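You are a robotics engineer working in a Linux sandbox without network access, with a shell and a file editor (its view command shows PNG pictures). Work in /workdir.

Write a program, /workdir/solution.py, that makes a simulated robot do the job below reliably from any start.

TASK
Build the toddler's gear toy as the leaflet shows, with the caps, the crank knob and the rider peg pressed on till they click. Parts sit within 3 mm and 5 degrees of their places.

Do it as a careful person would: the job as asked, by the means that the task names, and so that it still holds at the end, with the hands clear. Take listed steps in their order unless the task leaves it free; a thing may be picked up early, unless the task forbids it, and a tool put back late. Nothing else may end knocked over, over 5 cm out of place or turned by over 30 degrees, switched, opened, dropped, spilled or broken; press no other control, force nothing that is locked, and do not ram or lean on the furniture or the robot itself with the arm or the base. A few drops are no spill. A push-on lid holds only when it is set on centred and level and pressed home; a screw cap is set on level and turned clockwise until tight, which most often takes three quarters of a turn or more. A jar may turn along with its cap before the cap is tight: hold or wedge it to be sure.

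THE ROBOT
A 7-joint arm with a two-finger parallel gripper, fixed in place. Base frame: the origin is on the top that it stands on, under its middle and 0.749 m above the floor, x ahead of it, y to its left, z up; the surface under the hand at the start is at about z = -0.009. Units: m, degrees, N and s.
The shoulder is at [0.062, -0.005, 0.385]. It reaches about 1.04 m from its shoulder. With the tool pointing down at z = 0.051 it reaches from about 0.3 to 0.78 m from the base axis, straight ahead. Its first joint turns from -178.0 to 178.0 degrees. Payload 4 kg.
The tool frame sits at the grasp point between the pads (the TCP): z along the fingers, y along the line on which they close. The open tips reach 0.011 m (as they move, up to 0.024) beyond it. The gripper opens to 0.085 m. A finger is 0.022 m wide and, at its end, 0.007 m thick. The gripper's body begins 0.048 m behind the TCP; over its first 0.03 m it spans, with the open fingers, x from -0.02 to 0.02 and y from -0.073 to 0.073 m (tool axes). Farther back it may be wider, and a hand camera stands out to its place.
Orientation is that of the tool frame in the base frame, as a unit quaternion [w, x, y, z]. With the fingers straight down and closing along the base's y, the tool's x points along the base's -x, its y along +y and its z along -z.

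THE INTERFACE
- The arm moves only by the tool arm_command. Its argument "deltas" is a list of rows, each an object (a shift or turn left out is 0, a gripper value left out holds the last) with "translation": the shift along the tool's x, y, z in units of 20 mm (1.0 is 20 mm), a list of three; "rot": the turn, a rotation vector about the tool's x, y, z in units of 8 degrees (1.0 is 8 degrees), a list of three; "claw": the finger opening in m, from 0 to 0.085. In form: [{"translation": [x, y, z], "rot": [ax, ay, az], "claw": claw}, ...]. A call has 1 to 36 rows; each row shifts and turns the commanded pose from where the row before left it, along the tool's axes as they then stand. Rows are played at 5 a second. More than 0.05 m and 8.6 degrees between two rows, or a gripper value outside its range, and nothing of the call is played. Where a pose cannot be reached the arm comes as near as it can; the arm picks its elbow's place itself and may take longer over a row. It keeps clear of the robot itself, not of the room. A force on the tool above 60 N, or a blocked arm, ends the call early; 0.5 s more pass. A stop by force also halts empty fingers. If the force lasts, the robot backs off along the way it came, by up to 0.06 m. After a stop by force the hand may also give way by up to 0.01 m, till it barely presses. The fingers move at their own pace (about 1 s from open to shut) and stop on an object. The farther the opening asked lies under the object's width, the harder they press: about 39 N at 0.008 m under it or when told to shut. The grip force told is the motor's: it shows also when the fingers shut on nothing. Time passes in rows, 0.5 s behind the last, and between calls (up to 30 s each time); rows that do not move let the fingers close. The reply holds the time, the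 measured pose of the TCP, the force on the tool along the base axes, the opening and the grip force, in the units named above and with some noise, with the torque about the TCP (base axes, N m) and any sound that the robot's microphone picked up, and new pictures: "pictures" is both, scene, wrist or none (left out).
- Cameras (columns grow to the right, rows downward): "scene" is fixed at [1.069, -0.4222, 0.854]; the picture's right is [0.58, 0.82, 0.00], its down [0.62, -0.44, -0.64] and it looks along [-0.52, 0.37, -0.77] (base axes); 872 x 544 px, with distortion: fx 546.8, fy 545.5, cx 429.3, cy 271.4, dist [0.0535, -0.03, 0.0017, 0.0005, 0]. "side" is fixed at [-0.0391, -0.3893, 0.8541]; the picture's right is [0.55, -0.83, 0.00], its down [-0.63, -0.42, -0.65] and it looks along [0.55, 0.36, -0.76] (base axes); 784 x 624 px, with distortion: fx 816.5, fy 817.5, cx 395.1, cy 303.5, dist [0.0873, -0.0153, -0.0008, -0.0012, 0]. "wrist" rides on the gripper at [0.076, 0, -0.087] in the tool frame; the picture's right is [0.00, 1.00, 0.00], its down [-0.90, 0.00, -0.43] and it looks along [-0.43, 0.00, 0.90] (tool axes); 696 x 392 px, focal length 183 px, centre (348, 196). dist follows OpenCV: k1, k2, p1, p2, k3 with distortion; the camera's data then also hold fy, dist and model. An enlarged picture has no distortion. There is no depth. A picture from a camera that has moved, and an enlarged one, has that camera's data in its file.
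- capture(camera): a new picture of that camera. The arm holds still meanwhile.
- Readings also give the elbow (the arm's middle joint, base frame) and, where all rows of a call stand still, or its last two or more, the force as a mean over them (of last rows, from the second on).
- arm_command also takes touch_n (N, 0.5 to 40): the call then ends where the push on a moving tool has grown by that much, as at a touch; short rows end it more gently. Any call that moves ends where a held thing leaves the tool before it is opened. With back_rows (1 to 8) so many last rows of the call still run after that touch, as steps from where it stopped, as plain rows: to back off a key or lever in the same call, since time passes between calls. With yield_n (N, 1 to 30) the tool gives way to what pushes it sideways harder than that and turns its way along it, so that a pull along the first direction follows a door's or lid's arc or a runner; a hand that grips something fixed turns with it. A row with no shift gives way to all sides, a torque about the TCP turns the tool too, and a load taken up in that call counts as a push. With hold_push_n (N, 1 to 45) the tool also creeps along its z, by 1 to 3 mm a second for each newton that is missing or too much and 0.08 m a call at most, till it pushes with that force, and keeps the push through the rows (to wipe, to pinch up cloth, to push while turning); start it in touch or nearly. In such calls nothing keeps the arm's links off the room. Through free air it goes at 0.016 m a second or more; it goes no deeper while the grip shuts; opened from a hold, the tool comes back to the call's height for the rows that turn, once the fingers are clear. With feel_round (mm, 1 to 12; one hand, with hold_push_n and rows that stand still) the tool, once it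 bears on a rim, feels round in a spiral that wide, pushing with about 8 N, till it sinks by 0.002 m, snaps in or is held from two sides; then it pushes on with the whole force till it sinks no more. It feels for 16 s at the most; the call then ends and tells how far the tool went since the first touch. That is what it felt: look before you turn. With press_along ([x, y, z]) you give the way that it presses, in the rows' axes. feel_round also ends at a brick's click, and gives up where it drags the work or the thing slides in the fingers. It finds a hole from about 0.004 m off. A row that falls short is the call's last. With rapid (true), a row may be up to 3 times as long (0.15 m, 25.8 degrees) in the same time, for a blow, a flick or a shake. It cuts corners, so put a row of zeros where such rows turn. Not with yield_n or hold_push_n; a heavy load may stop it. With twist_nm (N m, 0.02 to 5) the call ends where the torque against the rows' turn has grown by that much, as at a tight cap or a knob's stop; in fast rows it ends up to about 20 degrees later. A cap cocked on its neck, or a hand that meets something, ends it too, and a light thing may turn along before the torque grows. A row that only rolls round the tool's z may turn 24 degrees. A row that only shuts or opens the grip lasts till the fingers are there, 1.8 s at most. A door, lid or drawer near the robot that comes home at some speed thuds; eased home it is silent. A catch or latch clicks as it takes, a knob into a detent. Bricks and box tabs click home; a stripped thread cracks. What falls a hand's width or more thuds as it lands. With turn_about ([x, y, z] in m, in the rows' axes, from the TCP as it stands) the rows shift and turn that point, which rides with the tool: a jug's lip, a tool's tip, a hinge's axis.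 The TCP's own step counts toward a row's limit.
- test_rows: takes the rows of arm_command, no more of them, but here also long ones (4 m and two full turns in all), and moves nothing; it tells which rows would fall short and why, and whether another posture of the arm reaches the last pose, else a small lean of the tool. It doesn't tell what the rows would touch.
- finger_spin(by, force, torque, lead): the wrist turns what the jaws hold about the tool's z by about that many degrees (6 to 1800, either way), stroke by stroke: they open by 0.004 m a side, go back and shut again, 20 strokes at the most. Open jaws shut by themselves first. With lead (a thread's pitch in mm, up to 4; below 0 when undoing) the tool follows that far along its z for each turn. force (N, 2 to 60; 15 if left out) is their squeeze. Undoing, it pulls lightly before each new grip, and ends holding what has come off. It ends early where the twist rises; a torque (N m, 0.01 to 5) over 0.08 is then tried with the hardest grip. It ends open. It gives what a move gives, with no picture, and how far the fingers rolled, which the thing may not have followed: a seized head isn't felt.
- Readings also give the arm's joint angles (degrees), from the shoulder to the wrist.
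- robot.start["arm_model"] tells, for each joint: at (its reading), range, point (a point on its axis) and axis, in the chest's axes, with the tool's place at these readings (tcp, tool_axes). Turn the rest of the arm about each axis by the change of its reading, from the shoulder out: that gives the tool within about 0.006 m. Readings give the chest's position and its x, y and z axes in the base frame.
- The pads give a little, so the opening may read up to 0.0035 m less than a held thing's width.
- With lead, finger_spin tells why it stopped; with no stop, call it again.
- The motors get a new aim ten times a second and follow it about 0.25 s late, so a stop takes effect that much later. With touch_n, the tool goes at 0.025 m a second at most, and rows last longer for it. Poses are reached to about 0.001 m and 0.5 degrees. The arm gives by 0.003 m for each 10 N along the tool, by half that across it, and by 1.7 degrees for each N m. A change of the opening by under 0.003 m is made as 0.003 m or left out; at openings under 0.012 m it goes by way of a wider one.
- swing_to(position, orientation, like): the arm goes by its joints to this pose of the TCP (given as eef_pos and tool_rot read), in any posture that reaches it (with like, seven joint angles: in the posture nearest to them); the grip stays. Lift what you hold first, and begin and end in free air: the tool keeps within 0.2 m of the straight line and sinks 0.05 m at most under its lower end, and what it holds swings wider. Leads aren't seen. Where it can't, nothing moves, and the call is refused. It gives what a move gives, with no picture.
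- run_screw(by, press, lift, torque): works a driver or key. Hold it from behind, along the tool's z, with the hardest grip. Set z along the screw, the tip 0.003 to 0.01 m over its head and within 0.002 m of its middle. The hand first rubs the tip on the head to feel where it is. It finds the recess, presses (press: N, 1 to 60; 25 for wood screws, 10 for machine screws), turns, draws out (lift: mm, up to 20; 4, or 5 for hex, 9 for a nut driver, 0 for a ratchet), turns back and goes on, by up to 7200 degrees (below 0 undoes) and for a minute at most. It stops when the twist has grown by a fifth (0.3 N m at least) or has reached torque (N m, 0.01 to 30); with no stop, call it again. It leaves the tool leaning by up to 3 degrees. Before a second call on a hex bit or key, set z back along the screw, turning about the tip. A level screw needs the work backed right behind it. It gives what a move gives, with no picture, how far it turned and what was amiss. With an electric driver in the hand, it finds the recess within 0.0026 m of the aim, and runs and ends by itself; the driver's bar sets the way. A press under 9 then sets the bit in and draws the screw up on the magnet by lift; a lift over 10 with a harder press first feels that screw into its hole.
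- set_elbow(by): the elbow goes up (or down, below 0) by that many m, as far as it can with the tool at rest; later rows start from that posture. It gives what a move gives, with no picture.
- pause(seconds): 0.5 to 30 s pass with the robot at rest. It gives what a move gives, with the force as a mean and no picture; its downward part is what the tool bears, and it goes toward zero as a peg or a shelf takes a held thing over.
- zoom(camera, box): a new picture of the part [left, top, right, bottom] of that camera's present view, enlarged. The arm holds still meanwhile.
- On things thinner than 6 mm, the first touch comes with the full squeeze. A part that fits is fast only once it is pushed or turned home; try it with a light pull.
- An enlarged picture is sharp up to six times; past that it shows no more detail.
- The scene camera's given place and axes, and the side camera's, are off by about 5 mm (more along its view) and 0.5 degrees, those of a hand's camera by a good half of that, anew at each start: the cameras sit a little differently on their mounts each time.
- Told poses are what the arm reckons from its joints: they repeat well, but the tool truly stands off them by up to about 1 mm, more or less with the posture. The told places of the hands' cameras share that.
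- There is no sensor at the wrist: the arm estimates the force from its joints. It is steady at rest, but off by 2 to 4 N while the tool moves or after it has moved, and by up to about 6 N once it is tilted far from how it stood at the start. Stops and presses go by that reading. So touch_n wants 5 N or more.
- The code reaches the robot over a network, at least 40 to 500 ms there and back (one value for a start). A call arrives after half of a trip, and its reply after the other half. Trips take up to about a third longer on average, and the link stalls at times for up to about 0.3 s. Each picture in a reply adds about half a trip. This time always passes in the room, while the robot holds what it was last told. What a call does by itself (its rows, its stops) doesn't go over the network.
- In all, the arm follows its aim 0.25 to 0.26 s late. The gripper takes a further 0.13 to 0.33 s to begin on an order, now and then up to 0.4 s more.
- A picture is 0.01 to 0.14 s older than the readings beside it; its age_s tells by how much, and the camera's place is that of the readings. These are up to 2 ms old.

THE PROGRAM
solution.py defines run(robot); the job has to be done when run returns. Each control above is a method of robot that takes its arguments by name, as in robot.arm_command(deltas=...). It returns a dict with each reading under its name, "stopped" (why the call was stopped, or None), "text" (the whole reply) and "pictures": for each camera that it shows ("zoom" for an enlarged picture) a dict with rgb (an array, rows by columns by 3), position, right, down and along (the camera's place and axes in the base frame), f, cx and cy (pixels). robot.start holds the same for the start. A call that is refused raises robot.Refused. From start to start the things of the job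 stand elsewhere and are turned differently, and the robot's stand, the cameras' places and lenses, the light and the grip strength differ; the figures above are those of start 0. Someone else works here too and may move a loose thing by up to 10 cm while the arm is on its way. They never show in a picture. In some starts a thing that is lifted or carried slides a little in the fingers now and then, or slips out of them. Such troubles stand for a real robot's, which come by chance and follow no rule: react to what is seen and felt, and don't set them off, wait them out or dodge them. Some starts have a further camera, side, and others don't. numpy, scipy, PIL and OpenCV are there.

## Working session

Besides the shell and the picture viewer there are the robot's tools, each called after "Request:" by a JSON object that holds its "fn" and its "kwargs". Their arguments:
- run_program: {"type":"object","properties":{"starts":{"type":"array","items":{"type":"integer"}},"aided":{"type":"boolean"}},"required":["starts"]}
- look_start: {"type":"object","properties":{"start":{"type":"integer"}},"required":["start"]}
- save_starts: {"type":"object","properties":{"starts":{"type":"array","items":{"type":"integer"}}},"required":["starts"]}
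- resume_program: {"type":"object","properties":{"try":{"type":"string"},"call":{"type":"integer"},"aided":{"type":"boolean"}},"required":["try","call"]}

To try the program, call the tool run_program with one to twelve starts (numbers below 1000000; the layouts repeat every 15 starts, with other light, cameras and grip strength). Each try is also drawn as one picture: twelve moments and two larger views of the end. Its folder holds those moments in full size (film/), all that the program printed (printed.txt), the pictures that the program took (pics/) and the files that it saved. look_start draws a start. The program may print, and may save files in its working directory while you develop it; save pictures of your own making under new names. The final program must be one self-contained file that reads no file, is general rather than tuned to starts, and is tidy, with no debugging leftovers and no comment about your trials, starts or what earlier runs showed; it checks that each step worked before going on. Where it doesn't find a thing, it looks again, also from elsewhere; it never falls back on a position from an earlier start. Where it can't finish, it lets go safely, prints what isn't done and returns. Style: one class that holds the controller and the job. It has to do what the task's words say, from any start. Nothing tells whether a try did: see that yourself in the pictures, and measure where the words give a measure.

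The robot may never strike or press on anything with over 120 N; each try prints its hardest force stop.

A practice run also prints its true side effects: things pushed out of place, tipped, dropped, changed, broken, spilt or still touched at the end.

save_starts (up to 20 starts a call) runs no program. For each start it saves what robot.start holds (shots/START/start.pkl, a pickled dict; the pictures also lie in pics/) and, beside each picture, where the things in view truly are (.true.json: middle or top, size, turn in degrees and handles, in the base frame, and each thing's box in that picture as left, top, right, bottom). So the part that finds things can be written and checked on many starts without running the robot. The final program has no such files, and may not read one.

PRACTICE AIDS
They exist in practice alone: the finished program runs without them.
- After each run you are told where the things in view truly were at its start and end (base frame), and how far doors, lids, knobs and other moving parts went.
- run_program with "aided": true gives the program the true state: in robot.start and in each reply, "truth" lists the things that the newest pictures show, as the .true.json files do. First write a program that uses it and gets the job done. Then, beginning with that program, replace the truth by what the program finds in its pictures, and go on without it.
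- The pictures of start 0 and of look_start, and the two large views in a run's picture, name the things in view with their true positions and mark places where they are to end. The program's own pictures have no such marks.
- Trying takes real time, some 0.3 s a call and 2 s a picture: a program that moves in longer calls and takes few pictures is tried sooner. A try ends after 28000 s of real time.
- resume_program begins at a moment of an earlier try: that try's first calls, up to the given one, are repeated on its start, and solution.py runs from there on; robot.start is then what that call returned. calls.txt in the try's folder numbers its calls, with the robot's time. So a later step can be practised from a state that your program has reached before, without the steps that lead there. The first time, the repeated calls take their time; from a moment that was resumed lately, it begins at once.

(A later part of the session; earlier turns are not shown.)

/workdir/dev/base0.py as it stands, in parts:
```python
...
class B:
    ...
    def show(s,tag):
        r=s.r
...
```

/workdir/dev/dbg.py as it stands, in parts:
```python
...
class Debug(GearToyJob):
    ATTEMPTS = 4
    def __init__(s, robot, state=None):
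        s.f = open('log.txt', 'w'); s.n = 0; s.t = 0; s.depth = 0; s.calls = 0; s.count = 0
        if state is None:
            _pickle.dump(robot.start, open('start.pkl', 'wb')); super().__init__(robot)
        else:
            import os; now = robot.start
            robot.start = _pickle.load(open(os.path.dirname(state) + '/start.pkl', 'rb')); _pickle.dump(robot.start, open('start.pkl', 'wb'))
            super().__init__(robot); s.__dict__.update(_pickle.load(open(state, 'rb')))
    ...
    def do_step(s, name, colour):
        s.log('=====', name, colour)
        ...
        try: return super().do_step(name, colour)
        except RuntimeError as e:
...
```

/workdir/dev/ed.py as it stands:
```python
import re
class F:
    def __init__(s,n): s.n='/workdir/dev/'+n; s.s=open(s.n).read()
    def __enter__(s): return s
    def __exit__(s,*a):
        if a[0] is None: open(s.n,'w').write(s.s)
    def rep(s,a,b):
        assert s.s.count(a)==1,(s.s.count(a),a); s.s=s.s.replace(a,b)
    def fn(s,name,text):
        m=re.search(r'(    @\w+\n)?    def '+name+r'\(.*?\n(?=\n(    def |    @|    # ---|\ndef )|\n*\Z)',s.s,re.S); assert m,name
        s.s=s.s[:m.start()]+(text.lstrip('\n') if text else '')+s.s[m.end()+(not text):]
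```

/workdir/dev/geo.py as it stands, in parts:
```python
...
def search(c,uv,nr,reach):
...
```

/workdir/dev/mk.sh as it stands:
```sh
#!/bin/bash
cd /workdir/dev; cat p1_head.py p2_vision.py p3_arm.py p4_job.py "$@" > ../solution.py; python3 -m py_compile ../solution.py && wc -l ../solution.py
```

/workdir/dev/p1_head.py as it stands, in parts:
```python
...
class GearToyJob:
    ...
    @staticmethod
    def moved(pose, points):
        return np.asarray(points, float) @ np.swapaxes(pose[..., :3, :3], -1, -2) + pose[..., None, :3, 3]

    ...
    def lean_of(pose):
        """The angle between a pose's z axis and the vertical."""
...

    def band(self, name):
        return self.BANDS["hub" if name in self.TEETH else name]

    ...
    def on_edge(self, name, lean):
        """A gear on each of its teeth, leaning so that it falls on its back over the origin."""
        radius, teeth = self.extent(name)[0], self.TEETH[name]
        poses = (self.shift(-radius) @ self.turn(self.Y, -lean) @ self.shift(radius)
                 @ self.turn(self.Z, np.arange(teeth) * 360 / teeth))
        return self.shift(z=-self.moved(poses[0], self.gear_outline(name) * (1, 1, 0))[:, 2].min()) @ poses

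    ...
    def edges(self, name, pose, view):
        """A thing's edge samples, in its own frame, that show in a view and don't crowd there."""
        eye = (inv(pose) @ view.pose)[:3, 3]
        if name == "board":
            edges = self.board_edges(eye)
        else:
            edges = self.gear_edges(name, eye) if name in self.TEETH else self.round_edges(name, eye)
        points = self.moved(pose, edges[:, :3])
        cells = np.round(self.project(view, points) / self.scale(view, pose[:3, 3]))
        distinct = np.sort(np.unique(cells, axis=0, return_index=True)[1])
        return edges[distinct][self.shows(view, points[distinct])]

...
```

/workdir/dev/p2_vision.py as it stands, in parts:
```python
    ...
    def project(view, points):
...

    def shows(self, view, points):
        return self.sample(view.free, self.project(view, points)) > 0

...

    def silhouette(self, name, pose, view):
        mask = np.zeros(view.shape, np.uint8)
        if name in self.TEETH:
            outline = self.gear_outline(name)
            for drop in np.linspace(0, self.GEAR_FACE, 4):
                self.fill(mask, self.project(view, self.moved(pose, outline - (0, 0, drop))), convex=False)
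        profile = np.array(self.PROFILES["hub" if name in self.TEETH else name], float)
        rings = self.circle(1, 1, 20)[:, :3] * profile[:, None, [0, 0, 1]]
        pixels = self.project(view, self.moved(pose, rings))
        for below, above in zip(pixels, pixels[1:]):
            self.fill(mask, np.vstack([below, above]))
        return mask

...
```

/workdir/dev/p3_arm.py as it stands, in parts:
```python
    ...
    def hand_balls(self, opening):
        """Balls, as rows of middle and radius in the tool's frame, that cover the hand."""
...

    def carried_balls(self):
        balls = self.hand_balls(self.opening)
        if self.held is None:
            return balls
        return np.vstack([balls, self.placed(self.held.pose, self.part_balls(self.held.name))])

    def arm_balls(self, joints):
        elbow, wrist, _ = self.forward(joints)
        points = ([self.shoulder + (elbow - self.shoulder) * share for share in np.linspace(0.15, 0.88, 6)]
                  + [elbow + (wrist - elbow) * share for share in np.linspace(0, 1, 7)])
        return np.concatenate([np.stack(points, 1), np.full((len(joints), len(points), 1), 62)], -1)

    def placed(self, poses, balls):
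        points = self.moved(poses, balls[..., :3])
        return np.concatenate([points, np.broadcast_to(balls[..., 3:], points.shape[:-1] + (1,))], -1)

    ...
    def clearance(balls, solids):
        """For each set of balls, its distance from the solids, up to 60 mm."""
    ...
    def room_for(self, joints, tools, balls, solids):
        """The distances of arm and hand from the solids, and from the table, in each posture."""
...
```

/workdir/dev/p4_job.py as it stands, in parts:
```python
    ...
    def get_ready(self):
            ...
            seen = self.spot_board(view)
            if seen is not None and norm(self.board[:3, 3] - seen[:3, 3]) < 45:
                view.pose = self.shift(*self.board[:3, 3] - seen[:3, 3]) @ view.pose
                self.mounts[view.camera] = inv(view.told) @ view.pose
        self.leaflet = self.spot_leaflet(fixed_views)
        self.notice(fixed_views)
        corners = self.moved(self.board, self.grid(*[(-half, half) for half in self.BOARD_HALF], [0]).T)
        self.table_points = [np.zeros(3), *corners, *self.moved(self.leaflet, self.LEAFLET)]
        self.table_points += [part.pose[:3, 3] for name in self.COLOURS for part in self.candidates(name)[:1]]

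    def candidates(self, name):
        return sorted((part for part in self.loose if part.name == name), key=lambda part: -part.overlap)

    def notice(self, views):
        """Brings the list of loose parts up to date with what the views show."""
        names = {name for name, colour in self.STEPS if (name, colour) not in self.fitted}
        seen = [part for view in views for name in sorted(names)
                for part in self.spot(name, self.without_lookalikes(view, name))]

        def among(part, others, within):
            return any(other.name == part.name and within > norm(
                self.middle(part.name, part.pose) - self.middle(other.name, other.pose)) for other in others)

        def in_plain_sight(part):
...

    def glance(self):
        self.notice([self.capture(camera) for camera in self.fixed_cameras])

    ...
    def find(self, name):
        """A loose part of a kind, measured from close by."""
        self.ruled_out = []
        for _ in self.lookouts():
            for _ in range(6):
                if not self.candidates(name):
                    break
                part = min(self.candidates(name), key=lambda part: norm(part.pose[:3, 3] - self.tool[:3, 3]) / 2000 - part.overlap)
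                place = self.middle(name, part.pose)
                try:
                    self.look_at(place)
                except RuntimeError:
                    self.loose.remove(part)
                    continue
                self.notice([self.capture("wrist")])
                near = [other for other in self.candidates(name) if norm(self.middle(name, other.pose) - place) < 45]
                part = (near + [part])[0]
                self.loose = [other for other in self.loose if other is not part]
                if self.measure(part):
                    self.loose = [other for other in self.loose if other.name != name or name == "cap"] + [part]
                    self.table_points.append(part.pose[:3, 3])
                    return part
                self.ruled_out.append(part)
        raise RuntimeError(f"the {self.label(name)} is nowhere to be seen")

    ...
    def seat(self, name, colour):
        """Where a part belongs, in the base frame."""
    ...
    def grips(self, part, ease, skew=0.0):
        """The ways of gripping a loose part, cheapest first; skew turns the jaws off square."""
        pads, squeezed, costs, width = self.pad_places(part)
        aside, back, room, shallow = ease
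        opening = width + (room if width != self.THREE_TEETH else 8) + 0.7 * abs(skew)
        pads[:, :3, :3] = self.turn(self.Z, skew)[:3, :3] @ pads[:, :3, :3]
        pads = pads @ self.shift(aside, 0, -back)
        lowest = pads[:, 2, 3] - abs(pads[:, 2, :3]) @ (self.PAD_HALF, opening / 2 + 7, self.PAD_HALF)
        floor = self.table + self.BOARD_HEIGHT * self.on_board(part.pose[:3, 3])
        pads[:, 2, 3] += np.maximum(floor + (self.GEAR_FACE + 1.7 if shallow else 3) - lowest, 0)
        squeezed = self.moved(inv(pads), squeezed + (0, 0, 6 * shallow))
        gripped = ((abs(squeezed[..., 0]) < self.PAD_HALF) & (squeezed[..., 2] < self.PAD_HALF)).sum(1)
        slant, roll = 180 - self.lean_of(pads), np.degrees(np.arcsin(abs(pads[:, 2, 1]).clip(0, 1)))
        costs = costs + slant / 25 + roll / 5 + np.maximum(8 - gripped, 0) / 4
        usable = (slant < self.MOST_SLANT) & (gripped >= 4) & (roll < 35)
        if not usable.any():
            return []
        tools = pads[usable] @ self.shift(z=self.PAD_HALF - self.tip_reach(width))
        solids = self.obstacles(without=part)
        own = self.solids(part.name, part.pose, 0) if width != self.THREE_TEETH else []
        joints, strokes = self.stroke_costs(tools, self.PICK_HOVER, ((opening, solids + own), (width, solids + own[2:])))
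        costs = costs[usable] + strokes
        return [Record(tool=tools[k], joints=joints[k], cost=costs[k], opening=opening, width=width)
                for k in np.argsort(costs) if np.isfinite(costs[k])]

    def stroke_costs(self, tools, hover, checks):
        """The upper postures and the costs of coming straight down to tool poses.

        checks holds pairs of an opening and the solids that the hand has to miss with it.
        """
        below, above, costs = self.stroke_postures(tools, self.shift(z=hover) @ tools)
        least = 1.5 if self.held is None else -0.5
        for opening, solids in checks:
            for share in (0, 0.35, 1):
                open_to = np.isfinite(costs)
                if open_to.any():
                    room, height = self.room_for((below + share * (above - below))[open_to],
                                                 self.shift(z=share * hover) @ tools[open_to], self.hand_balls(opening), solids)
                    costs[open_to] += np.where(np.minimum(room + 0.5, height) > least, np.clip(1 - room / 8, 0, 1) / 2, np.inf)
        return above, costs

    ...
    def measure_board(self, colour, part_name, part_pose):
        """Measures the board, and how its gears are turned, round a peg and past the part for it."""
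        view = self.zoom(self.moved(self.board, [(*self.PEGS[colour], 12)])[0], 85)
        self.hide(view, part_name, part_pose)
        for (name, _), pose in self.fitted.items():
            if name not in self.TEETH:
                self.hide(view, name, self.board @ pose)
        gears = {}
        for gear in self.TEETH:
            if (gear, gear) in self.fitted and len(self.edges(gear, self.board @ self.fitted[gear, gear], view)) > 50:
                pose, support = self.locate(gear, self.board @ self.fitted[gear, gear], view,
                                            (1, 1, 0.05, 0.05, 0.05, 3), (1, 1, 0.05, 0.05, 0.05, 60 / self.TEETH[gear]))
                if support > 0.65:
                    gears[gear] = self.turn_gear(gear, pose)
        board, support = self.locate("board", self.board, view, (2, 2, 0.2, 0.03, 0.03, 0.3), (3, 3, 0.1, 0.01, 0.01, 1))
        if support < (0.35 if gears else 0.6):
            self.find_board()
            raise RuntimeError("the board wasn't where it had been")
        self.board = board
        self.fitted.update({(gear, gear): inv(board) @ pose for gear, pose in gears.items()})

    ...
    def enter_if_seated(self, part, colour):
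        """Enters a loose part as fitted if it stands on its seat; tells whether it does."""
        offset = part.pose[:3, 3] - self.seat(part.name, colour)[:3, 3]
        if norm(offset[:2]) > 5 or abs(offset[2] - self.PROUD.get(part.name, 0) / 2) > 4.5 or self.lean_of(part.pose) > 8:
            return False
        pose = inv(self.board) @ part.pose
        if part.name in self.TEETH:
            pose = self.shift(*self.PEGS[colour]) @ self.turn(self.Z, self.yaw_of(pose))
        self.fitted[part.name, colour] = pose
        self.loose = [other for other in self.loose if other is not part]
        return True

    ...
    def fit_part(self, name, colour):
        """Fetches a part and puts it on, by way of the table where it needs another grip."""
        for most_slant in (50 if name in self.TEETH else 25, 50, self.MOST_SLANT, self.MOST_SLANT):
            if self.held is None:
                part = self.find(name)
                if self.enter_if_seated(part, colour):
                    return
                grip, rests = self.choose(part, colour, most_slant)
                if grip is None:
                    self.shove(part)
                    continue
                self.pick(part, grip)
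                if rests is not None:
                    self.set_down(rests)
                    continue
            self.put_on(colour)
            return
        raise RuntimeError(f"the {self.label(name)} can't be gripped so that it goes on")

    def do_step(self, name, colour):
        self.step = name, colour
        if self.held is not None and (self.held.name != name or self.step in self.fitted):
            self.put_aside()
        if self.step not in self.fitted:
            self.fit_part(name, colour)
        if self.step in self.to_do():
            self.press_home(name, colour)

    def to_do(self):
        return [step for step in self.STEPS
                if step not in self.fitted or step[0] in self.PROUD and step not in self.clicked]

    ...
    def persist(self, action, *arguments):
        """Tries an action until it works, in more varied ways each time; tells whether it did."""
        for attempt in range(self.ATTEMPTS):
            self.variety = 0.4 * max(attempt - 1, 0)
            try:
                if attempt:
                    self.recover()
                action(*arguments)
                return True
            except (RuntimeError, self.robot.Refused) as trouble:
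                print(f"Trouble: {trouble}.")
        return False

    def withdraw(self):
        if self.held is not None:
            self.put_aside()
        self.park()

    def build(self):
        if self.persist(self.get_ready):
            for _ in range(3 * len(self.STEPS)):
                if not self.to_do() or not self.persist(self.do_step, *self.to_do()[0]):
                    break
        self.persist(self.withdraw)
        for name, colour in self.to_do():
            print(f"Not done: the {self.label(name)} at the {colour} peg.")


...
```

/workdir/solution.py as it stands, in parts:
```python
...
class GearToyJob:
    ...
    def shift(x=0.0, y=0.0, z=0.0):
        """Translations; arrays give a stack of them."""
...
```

```bash
cd /workdir/runs; for r in 030_start17 031_start27; do ../dev/sh $r 500 900 150 | grep -E "choose|pick/glide|pick/grip|!!!|shove/glide" | head -n 26; echo; done
```

```text
[698 1121] choose cap [435.81 251.04 27.89] yaw -15.2 lean 87.6 tool [432.22 238.19 55.12] yaw 74.4 lean 177.6 cost 1.3 stage lean 90 4.5s
[699 1128] pick/grip [420.2 234.7 144.1] sl 10 F [-0.71 -1.01 -0.5] o 30.0 
[703 1135] pick/glide [431.4 239.1 54.2] sl 2 F [0.02 -1.42 -0.39] o 30.0 
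[705 1137] pick/grip [433.2 240.2 62.2] sl 2 F [-1.4 -0.96 8.59] o 0.0 
[706 1139] pick/grip [433.3 240.6 62.2] sl 2 F [-1.34 -0.93 0.43] o 30.0 
[706 1139] !!!!! the fingers didn't get the cap
[715 1150] choose cap [435.46 248.9 28.81] yaw 72.6 lean 90.0 tool [431.28 235.55 54.67] yaw 72.6 lean 180.0 cost 1.2 stage lean 90 4.1s
[716 1157] pick/grip [388.7 207.6 131.1] sl 10 F [-0.31 -1.8 0.12] o 30.0 
[720 1165] pick/glide [431.5 235.5 53.6] sl 0 F [-0.9 -0.32 -0.95] o 30.0 
[722 1167] pick/grip [433.1 236. 62.3] sl 0 F [-2.41 -1.41 6.45] o 0.0 
[723 1170] pick/grip [433.2 236.2 63.3] sl 0 F [-1.74 -0.73 -0.62] o 30.0 
[723 1170] !!!!! the fingers didn't get the cap
[735 1187] choose cap [435.96 248.36 28.05] yaw -16.0 lean 89.7 tool [432.11 234.97 54.72] yaw 73.9 lean 179.7 cost 1.5 stage lean 90 4.5s
[736 1193] pick/grip [420.1 232.2 144.4] sl 10 F [0.27 -0.23 -0.59] o 30.0 
[740 1200] pick/glide [431.8 234.6 54.5] sl 0 F [-0.82 -1.2 -0.4] o 30.0 
[742 1202] pick/grip [434.1 235.6 62.3] sl 0 F [-1.48 -2.01 8.51] o 0.0 
[743 1205] pick/grip [434.4 235.8 63.] sl 0 F [-1.17 0.07 -0.21] o 30.0 
[743 1205] !!!!! the fingers didn't get the cap
[752 1216] choose cap [436.64 247.87 28.78] yaw 75.4 lean 90.0 tool [433.12 234.32 54.67] yaw 75.4 lean 180.0 cost 1.6 stage lean 90 4.7s
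[753 1224] pick/grip [397.8 195.3 131.2] sl 10 F [-0.78 -2. 0.29] o 30.0 
[757 1230] pick/glide [433. 233.9 53.5] sl 0 F [-0.3 -0.92 0.57] o 30.0 
[759 1232] pick/grip [433.6 234.3 54.6] sl 0 F [-1.75 -1.48 4.04] o 20.8 
[760 1234] pick/glide [433. 234.1 102.8] sl 0 F [-0.61 -1.32 -0.77] o 20.4 
[772 1251] choose cap [521.94 49.75 7.31] yaw 90.0 lean 90.0 tool [521.96 25.36 24.86] yaw -90.0 lean 150.0 cost 2.4 stage lean 0 0.1s
[773 1253] pick/grip [481.9 1.3 109.] sl 10 F [-0.01 -1.14 -1.5] o 37.2 
[777 1264] pick/glide [521.7 25.6 24.1] sl 30 F [-0.27 -1.6 -0.59] o 37.2 

[599 1018] choose cap [319.42 338.76 30.43] yaw -95.0 lean 179.7 tool [320.8 339.07 52.36] yaw 11.8 lean 172.3 cost 1.8 stage lean 180 12.6s
[600 1033] pick/grip [311.8 325.8 137.3] sl 10 F [0.21 -0.75 -1.45] o 29.9 
[604 1042] pick/glide [321.6 338.7 53.6] sl 8 F [1.91 0.96 -2.13] o 29.9 
[606 1044] pick/grip [321.2 339.4 55.1] sl 8 F [1.42 0.68 0.26] o 0.0 
[607 1046] pick/grip [321.1 339.1 53.9] sl 8 F [0.37 0.57 -1.12] o 29.9 
[607 1046] !!!!! the fingers didn't get the cap
[619 1065] choose cap [324.15 338.23 30.62] yaw -95.0 lean 179.4 tool [324.21 335.67 51.22] yaw 90.8 lean 179.4 cost 1.2 stage lean 180 12.1s
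[620 1078] pick/grip [313. 326.9 137.1] sl 10 F [-0.46 -1.35 -0.4] o 29.9 
[624 1086] pick/glide [324.1 336.2 50.7] sl 0 F [-2.17 -1.19 -1.21] o 29.9 
[626 1088] pick/grip [324.1 336.2 50.8] sl 0 F [-2.38 -1.18 -1.] o 21.6 
[627 1090] pick/glide [324. 335.9 101.1] sl 0 F [-0.45 0.08 -2.87] o 21.6 
[638 1106] choose cap [500.66 299.14 9.67] yaw -0.3 lean 180.0 tool [491.31 308.02 21.14] yaw 136.5 lean 150.0 cost 1.6 stage lean 90 1.0s
[639 1109] pick/grip [453.4 272.3 103.] sl 10 F [-0.93 -0.1 -1.38] o 37.2 
[643 1117] pick/glide [491.4 307.9 21.3] sl 30 F [-1.63 0.12 -1.41] o 37.2 
[645 1119] pick/grip [491.5 308. 21.5] sl 30 F [-1.55 0.17 -1.22] o 22.9 
[646 1121] pick/glide [491.5 307.9 71.4] sl 30 F [-2.58 -1.88 -0.95] o 22.9 
[668 1161] choose cap [504.57 290.78 3.24] yaw -1.0 lean 86.5 tool [504.9 314.06 22.24] yaw -90.8 lean 153.5 cost 2.1 direct 0.2s
[669 1163] pick/grip [508.9 302.4 119.5] sl 20 F [-1.06 -1.14 -0.89] o 36.7 
[673 1175] pick/glide [505.1 313.6 22.5] sl 27 F [-1.18 -0.33 1.61] o 36.7 
[675 1177] pick/grip [505.1 313.6 22.6] sl 27 F [-1.26 -0.36 1.87] o 22.4 
[676 1180] pick/glide [504.5 313.5 71.8] sl 27 F [0.58 -1.47 -1.98] o 22.4 
```

```bash
cd /workdir/dev; cp p?_*.py bak/; cat > /tmp/e.py <<'E'
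import sys; sys.path.insert(0,'/workdir/dev')
from ed import F
with F('p4_job.py') as f:
    f.rep('''        joints, strokes = self.stroke_costs(tools, self.PICK_HOVER, ((opening, solids + own), (width, solids + own[2:])))
        costs = costs[usable] + strokes
''','''        checks = (opening, solids + own), (width, solids + own[2:])
        joints, strokes = self.stroke_costs(tools, self.PICK_HOVER, checks)
        tools, costs = self.shift(z=-2.0 * shallow) @ tools, costs[usable] + strokes
''')
    f.rep("self.loose.remove(part)","self.forget(part)")
    f.s=f.s.replace("self.loose = [other for other in self.loose if other is not part]","self.forget(part)")
    f.fn('leave','')
    f.fn('candidates','''
    def candidates(self, name):
        """The loose things that seem to be parts of a kind, likeliest first."""
        return sorted((part for part in self.loose if part.name == name), key=lambda part: -part.overlap)

    def leave(self, name, pose):
        """Enters a part as lying loose at a pose."""
        self.loose.append(Record(name=name, pose=pose, overlap=1.5, views=[], guesses=[pose]))
        return self.loose[-1]

    def forget(self, part):
        self.loose = [other for other in self.loose if other is not part]
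''')
    f.rep("except (RuntimeError, self.robot.Refused) as trouble:","except (RuntimeError, ValueError, cv2.error, self.robot.Refused) as trouble:")
E
python3 /tmp/e.py; ./mk.sh; awk 'length>120{print FILENAME": "FNR": "$0}' p?_*.py; python3 -m pyflakes ../solution.py; python3 - <<'E'
import ast,re
src=open('/workdir/solution.py').read(); t=ast.parse(src); c=[n for n in t.body if isinstance(n,ast.ClassDef)][0]
print('no doc:',[(f.name,f.end_lineno-f.lineno+1) for f in c.body if isinstance(f,ast.FunctionDef) and not ast.get_docstring(f)])
names=[f.name for f in c.body if isinstance(f,ast.FunctionDef)]+[x.id for a in c.body if isinstance(a,ast.Assign) for x in ast.walk(a.targets[0]) if isinstance(x,ast.Name)]
print('unused:',[n for n in names if not re.search(r'\.'+n+r'\b',src)])
print('long:',[(f.name,f.end_lineno-f.lineno+1) for f in c.body if isinstance(f,ast.FunctionDef) and f.end_lineno-f.lineno>28])
E
```

```text
1673 ../solution.py
p3_arm.py: 99:             solids += [(self.board @ self.shift(*peg, 17.5), np.array([7, 7, 18.5]), True) for peg in self.PEGS.values()]
p3_arm.py: 187:         tries += [list(ends + size * (raised + self.random.normal(size=(2, 7)) * 0.7)) for size in np.linspace(5, 45, 200)]
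p4_job.py: 19:         costs += (distances - distance) / 50 - np.minimum(room, 35) / 10 - np.minimum(self.clearance(rays, solids), 25) / 4
p4_job.py: 27:         joints = np.array([np.clip(self.joints[0] + aside, -60, 60), 8, 0, 92, 0, 80, np.clip(self.joints[6], -160, 160)])
p4_job.py: 60:             board, support = self.refine("board", self.board, views, (6, 6, 6, 0.05, 0.05, 2), 6, calibrate=len(views) > 1)
p4_job.py: 180:                 part = min(self.candidates(name), key=lambda part: norm(part.pose[:3, 3] - self.tool[:3, 3]) / 2000 - part.overlap)
p4_job.py: 283:                                                  self.shift(z=share * hover) @ tools[open_to], self.hand_balls(opening), solids)
p4_job.py: 284:                     costs[open_to] += np.where(np.minimum(room + 0.5, height) > least, np.clip(1 - room / 8, 0, 1) / 2, np.inf)
p4_job.py: 513:                                             (1, 1, 0.05, 0.05, 0.05, 3), (1, 1, 0.05, 0.05, 0.05, 60 / self.TEETH[gear]))
p4_job.py: 516:         board, support = self.locate("board", self.board, view, (2, 2, 0.2, 0.03, 0.03, 0.3), (3, 3, 0.1, 0.01, 0.01, 1))
p4_job.py: 537:         if norm(offset[:2]) > 5 or abs(offset[2] - self.PROUD.get(part.name, 0) / 2) > 4.5 or self.lean_of(part.pose) > 8:
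p4_job.py: 624:             print(f"No click was heard from the {name} at the {colour} peg, but it is pressed as hard as any fit needs.")
no doc: [('__init__', 26), ('moved', 2), ('yaw_of', 2), ('wrapped', 2), ('band', 2), ('middle', 3), ('camera_pose', 4), ('capture', 2), ('project', 3), ('shows', 2), ('fill', 4), ('silhouette', 12), ('on_board', 2), ('centroid', 3), ('carried_balls', 5), ('arm_balls', 5), ('placed', 3), ('take_readings', 7), ('grip', 2), ('label', 2), ('forget', 2), ('glance', 2), ('check_seated', 3), ('do_step', 8), ('to_do', 3), ('withdraw', 4), ('build', 8)]
unused: ['__init__']
long: [('match', 31), ('refine', 40), ('get_ready', 30), ('slide_on', 30)]
python3.13: No module named pyflakes
```

```bash
cd /workdir/dev; cat > /tmp/e.py <<'E'
import sys; sys.path.insert(0,'/workdir/dev')
from ed import F
def doc(f, sig, text):
    f.rep(f'    def {sig}:\n', f'    def {sig}:\n        """{text}"""\n')
with F('p1_head.py') as f:
    doc(f,'moved(pose, points)','Points that are given in a pose\'s frame, or in each of a stack of them, in the outer frame.')
    doc(f,'band(self, name)','The radius and the lower and upper height of the band that a part is held by.')
with F('p2_vision.py') as f:
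    doc(f,'shows(self, view, points)','Which points fall on a view\'s free pixels.')
    doc(f,'silhouette(self, name, pose, view)','A mask of the pixels that a thing covers at a pose.')
    doc(f,'project(view, points)','The pixels at which points show.')
with F('p3_arm.py') as f:
    doc(f,'carried_balls(self)','Balls that cover the hand and what it holds.')
    doc(f,'arm_balls(self, joints)','Balls that cover the upper arm and the forearm in each posture.')
    doc(f,'placed(self, poses, balls)','Like moved, for balls.')
    f.rep('''            solids += [(self.board @ self.shift(*peg, 17.5), np.array([7, 7, 18.5]), True) for peg in self.PEGS.values()]
''','''            solids += [(self.board @ self.shift(*peg, 17.5), np.array([7, 7, 18.5]), True)
                       for peg in self.PEGS.values()]
''')
    f.rep(''' * 0.7)) for size in np.linspace(5, 45, 200)]''',''' * 0.7))
                  for size in np.linspace(5, 45, 200)]''')
with F('p4_job.py') as f:
    f.rep('''        costs += (distances - distance) / 50 - np.minimum(room, 35) / 10 - np.minimum(self.clearance(rays, solids), 25) / 4
''','''        costs += (distances - distance) / 50 - np.minimum(room, 35) / 10
        costs -= np.minimum(self.clearance(rays, solids), 25) / 4
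''')
    f.rep('''        joints = np.array([np.clip(self.joints[0] + aside, -60, 60), 8, 0, 92, 0, 80, np.clip(self.joints[6], -160, 160)])
''','''        bearing, roll = np.clip(self.joints[0] + aside, -60, 60), np.clip(self.joints[6], -160, 160)
        joints = np.array([bearing, 8, 0, 92, 0, 80, roll])
''')
    f.rep('''(6, 6, 6, 0.05, 0.05, 2), 6, calibrate=len(views) > 1)''','''(6, 6, 6, 0.05, 0.05, 2), 6,
                                         calibrate=len(views) > 1)''')
    f.rep('''                part = min(self.candidates(name), key=lambda''','''                part = min(self.candidates(name),
                           key=lambda''')
    f.rep('''                    room, height = self.room_for((below + share * (above - below))[open_to],
                                                 self.shift(z=share * hover) @ tools[open_to], self.hand_balls(opening), solids)
                    costs[open_to] += np.where(np.minimum(room + 0.5, height) > least, np.clip(1 - room / 8, 0, 1) / 2, np.inf)
''','''                    joints, raised = below + share * (above - below), self.shift(z=share * hover) @ tools
                    room, height = self.room_for(joints[open_to], raised[open_to], self.hand_balls(opening), solids)
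                    tightness = np.clip(1 - room / 8, 0, 1) / 2
                    costs[open_to] += np.where(np.minimum(room + 0.5, height) > least, tightness, np.inf)
''')
    f.rep('''        for gear in self.TEETH:
            if (gear, gear) in self.fitted and len''','''        for gear, teeth in self.TEETH.items():
            if (gear, gear) in self.fitted and len''')
    f.rep('60 / self.TEETH[gear]))','60 / teeth))')
    f.rep('''self.board, view, (2, 2, 0.2, 0.03, 0.03, 0.3), (3, 3, 0.1, 0.01, 0.01, 1))''','''self.board, view,
                                     (2, 2, 0.2, 0.03, 0.03, 0.3), (3, 3, 0.1, 0.01, 0.01, 1))''')
    f.rep('''        offset = part.pose[:3, 3] - self.seat(part.name, colour)[:3, 3]
        if norm(offset[:2]) > 5 or abs(offset[2] - self.PROUD.get(part.name, 0) / 2) > 4.5 or self.lean_of(part.pose) > 8:
''','''        offset = part.pose[:3, 3] - self.seat(part.name, colour)[:3, 3] - (0, 0, self.PROUD.get(part.name, 0) / 2)
        if norm(offset[:2]) > 5 or abs(offset[2]) > 4.5 or self.lean_of(part.pose) > 8:
''')
    f.rep('''f"No click was heard from the {name} at the {colour} peg, but it is pressed as hard as any fit needs."''',
          '''f"No click came from the {name} on the {colour} gear, but it is pressed as hard as any fit needs."''')
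    f.rep('''(50 if name in self.TEETH else 25, 50, self.MOST_SLANT, self.MOST_SLANT):''','''[50 if name in self.TEETH else 25, 50] + 4 * [self.MOST_SLANT]:''')
    doc(f,'glance(self)','Looks for the loose parts with the fixed cameras.')
    doc(f,'do_step(self, name, colour)','Does what is left of one of the leaflet\'s steps.')
    doc(f,'to_do(self)','The steps whose part isn\'t on yet, or hasn\'t clicked.')
    doc(f,'withdraw(self)','Sets down what the hand still holds and takes the arm clear of the toy.')
    doc(f,'build(self)','Does the whole job, and prints what it couldn\'t do.')
E
python3 /tmp/e.py; sed -i 's/ATTEMPTS = 4/ATTEMPTS = 8/' dbg.py; cat > x5.py <<'E'


def run(robot):
    if int(abs(robot.start['eef_pos'][0]) * 1e4) % 2: robot.start['pictures'].pop('side', None)
    job = Debug(robot)
    job.build()
    print('END', 14 - len(job.to_do()), 'of 14, t', job.t, 'calls', job.calls, job.fixed_cameras)
E
./mk.sh dbg.py x5.py; awk 'length>120{print FILENAME": "FNR": "$0}' p?_*.py
```

```text
1785 ../solution.py
```

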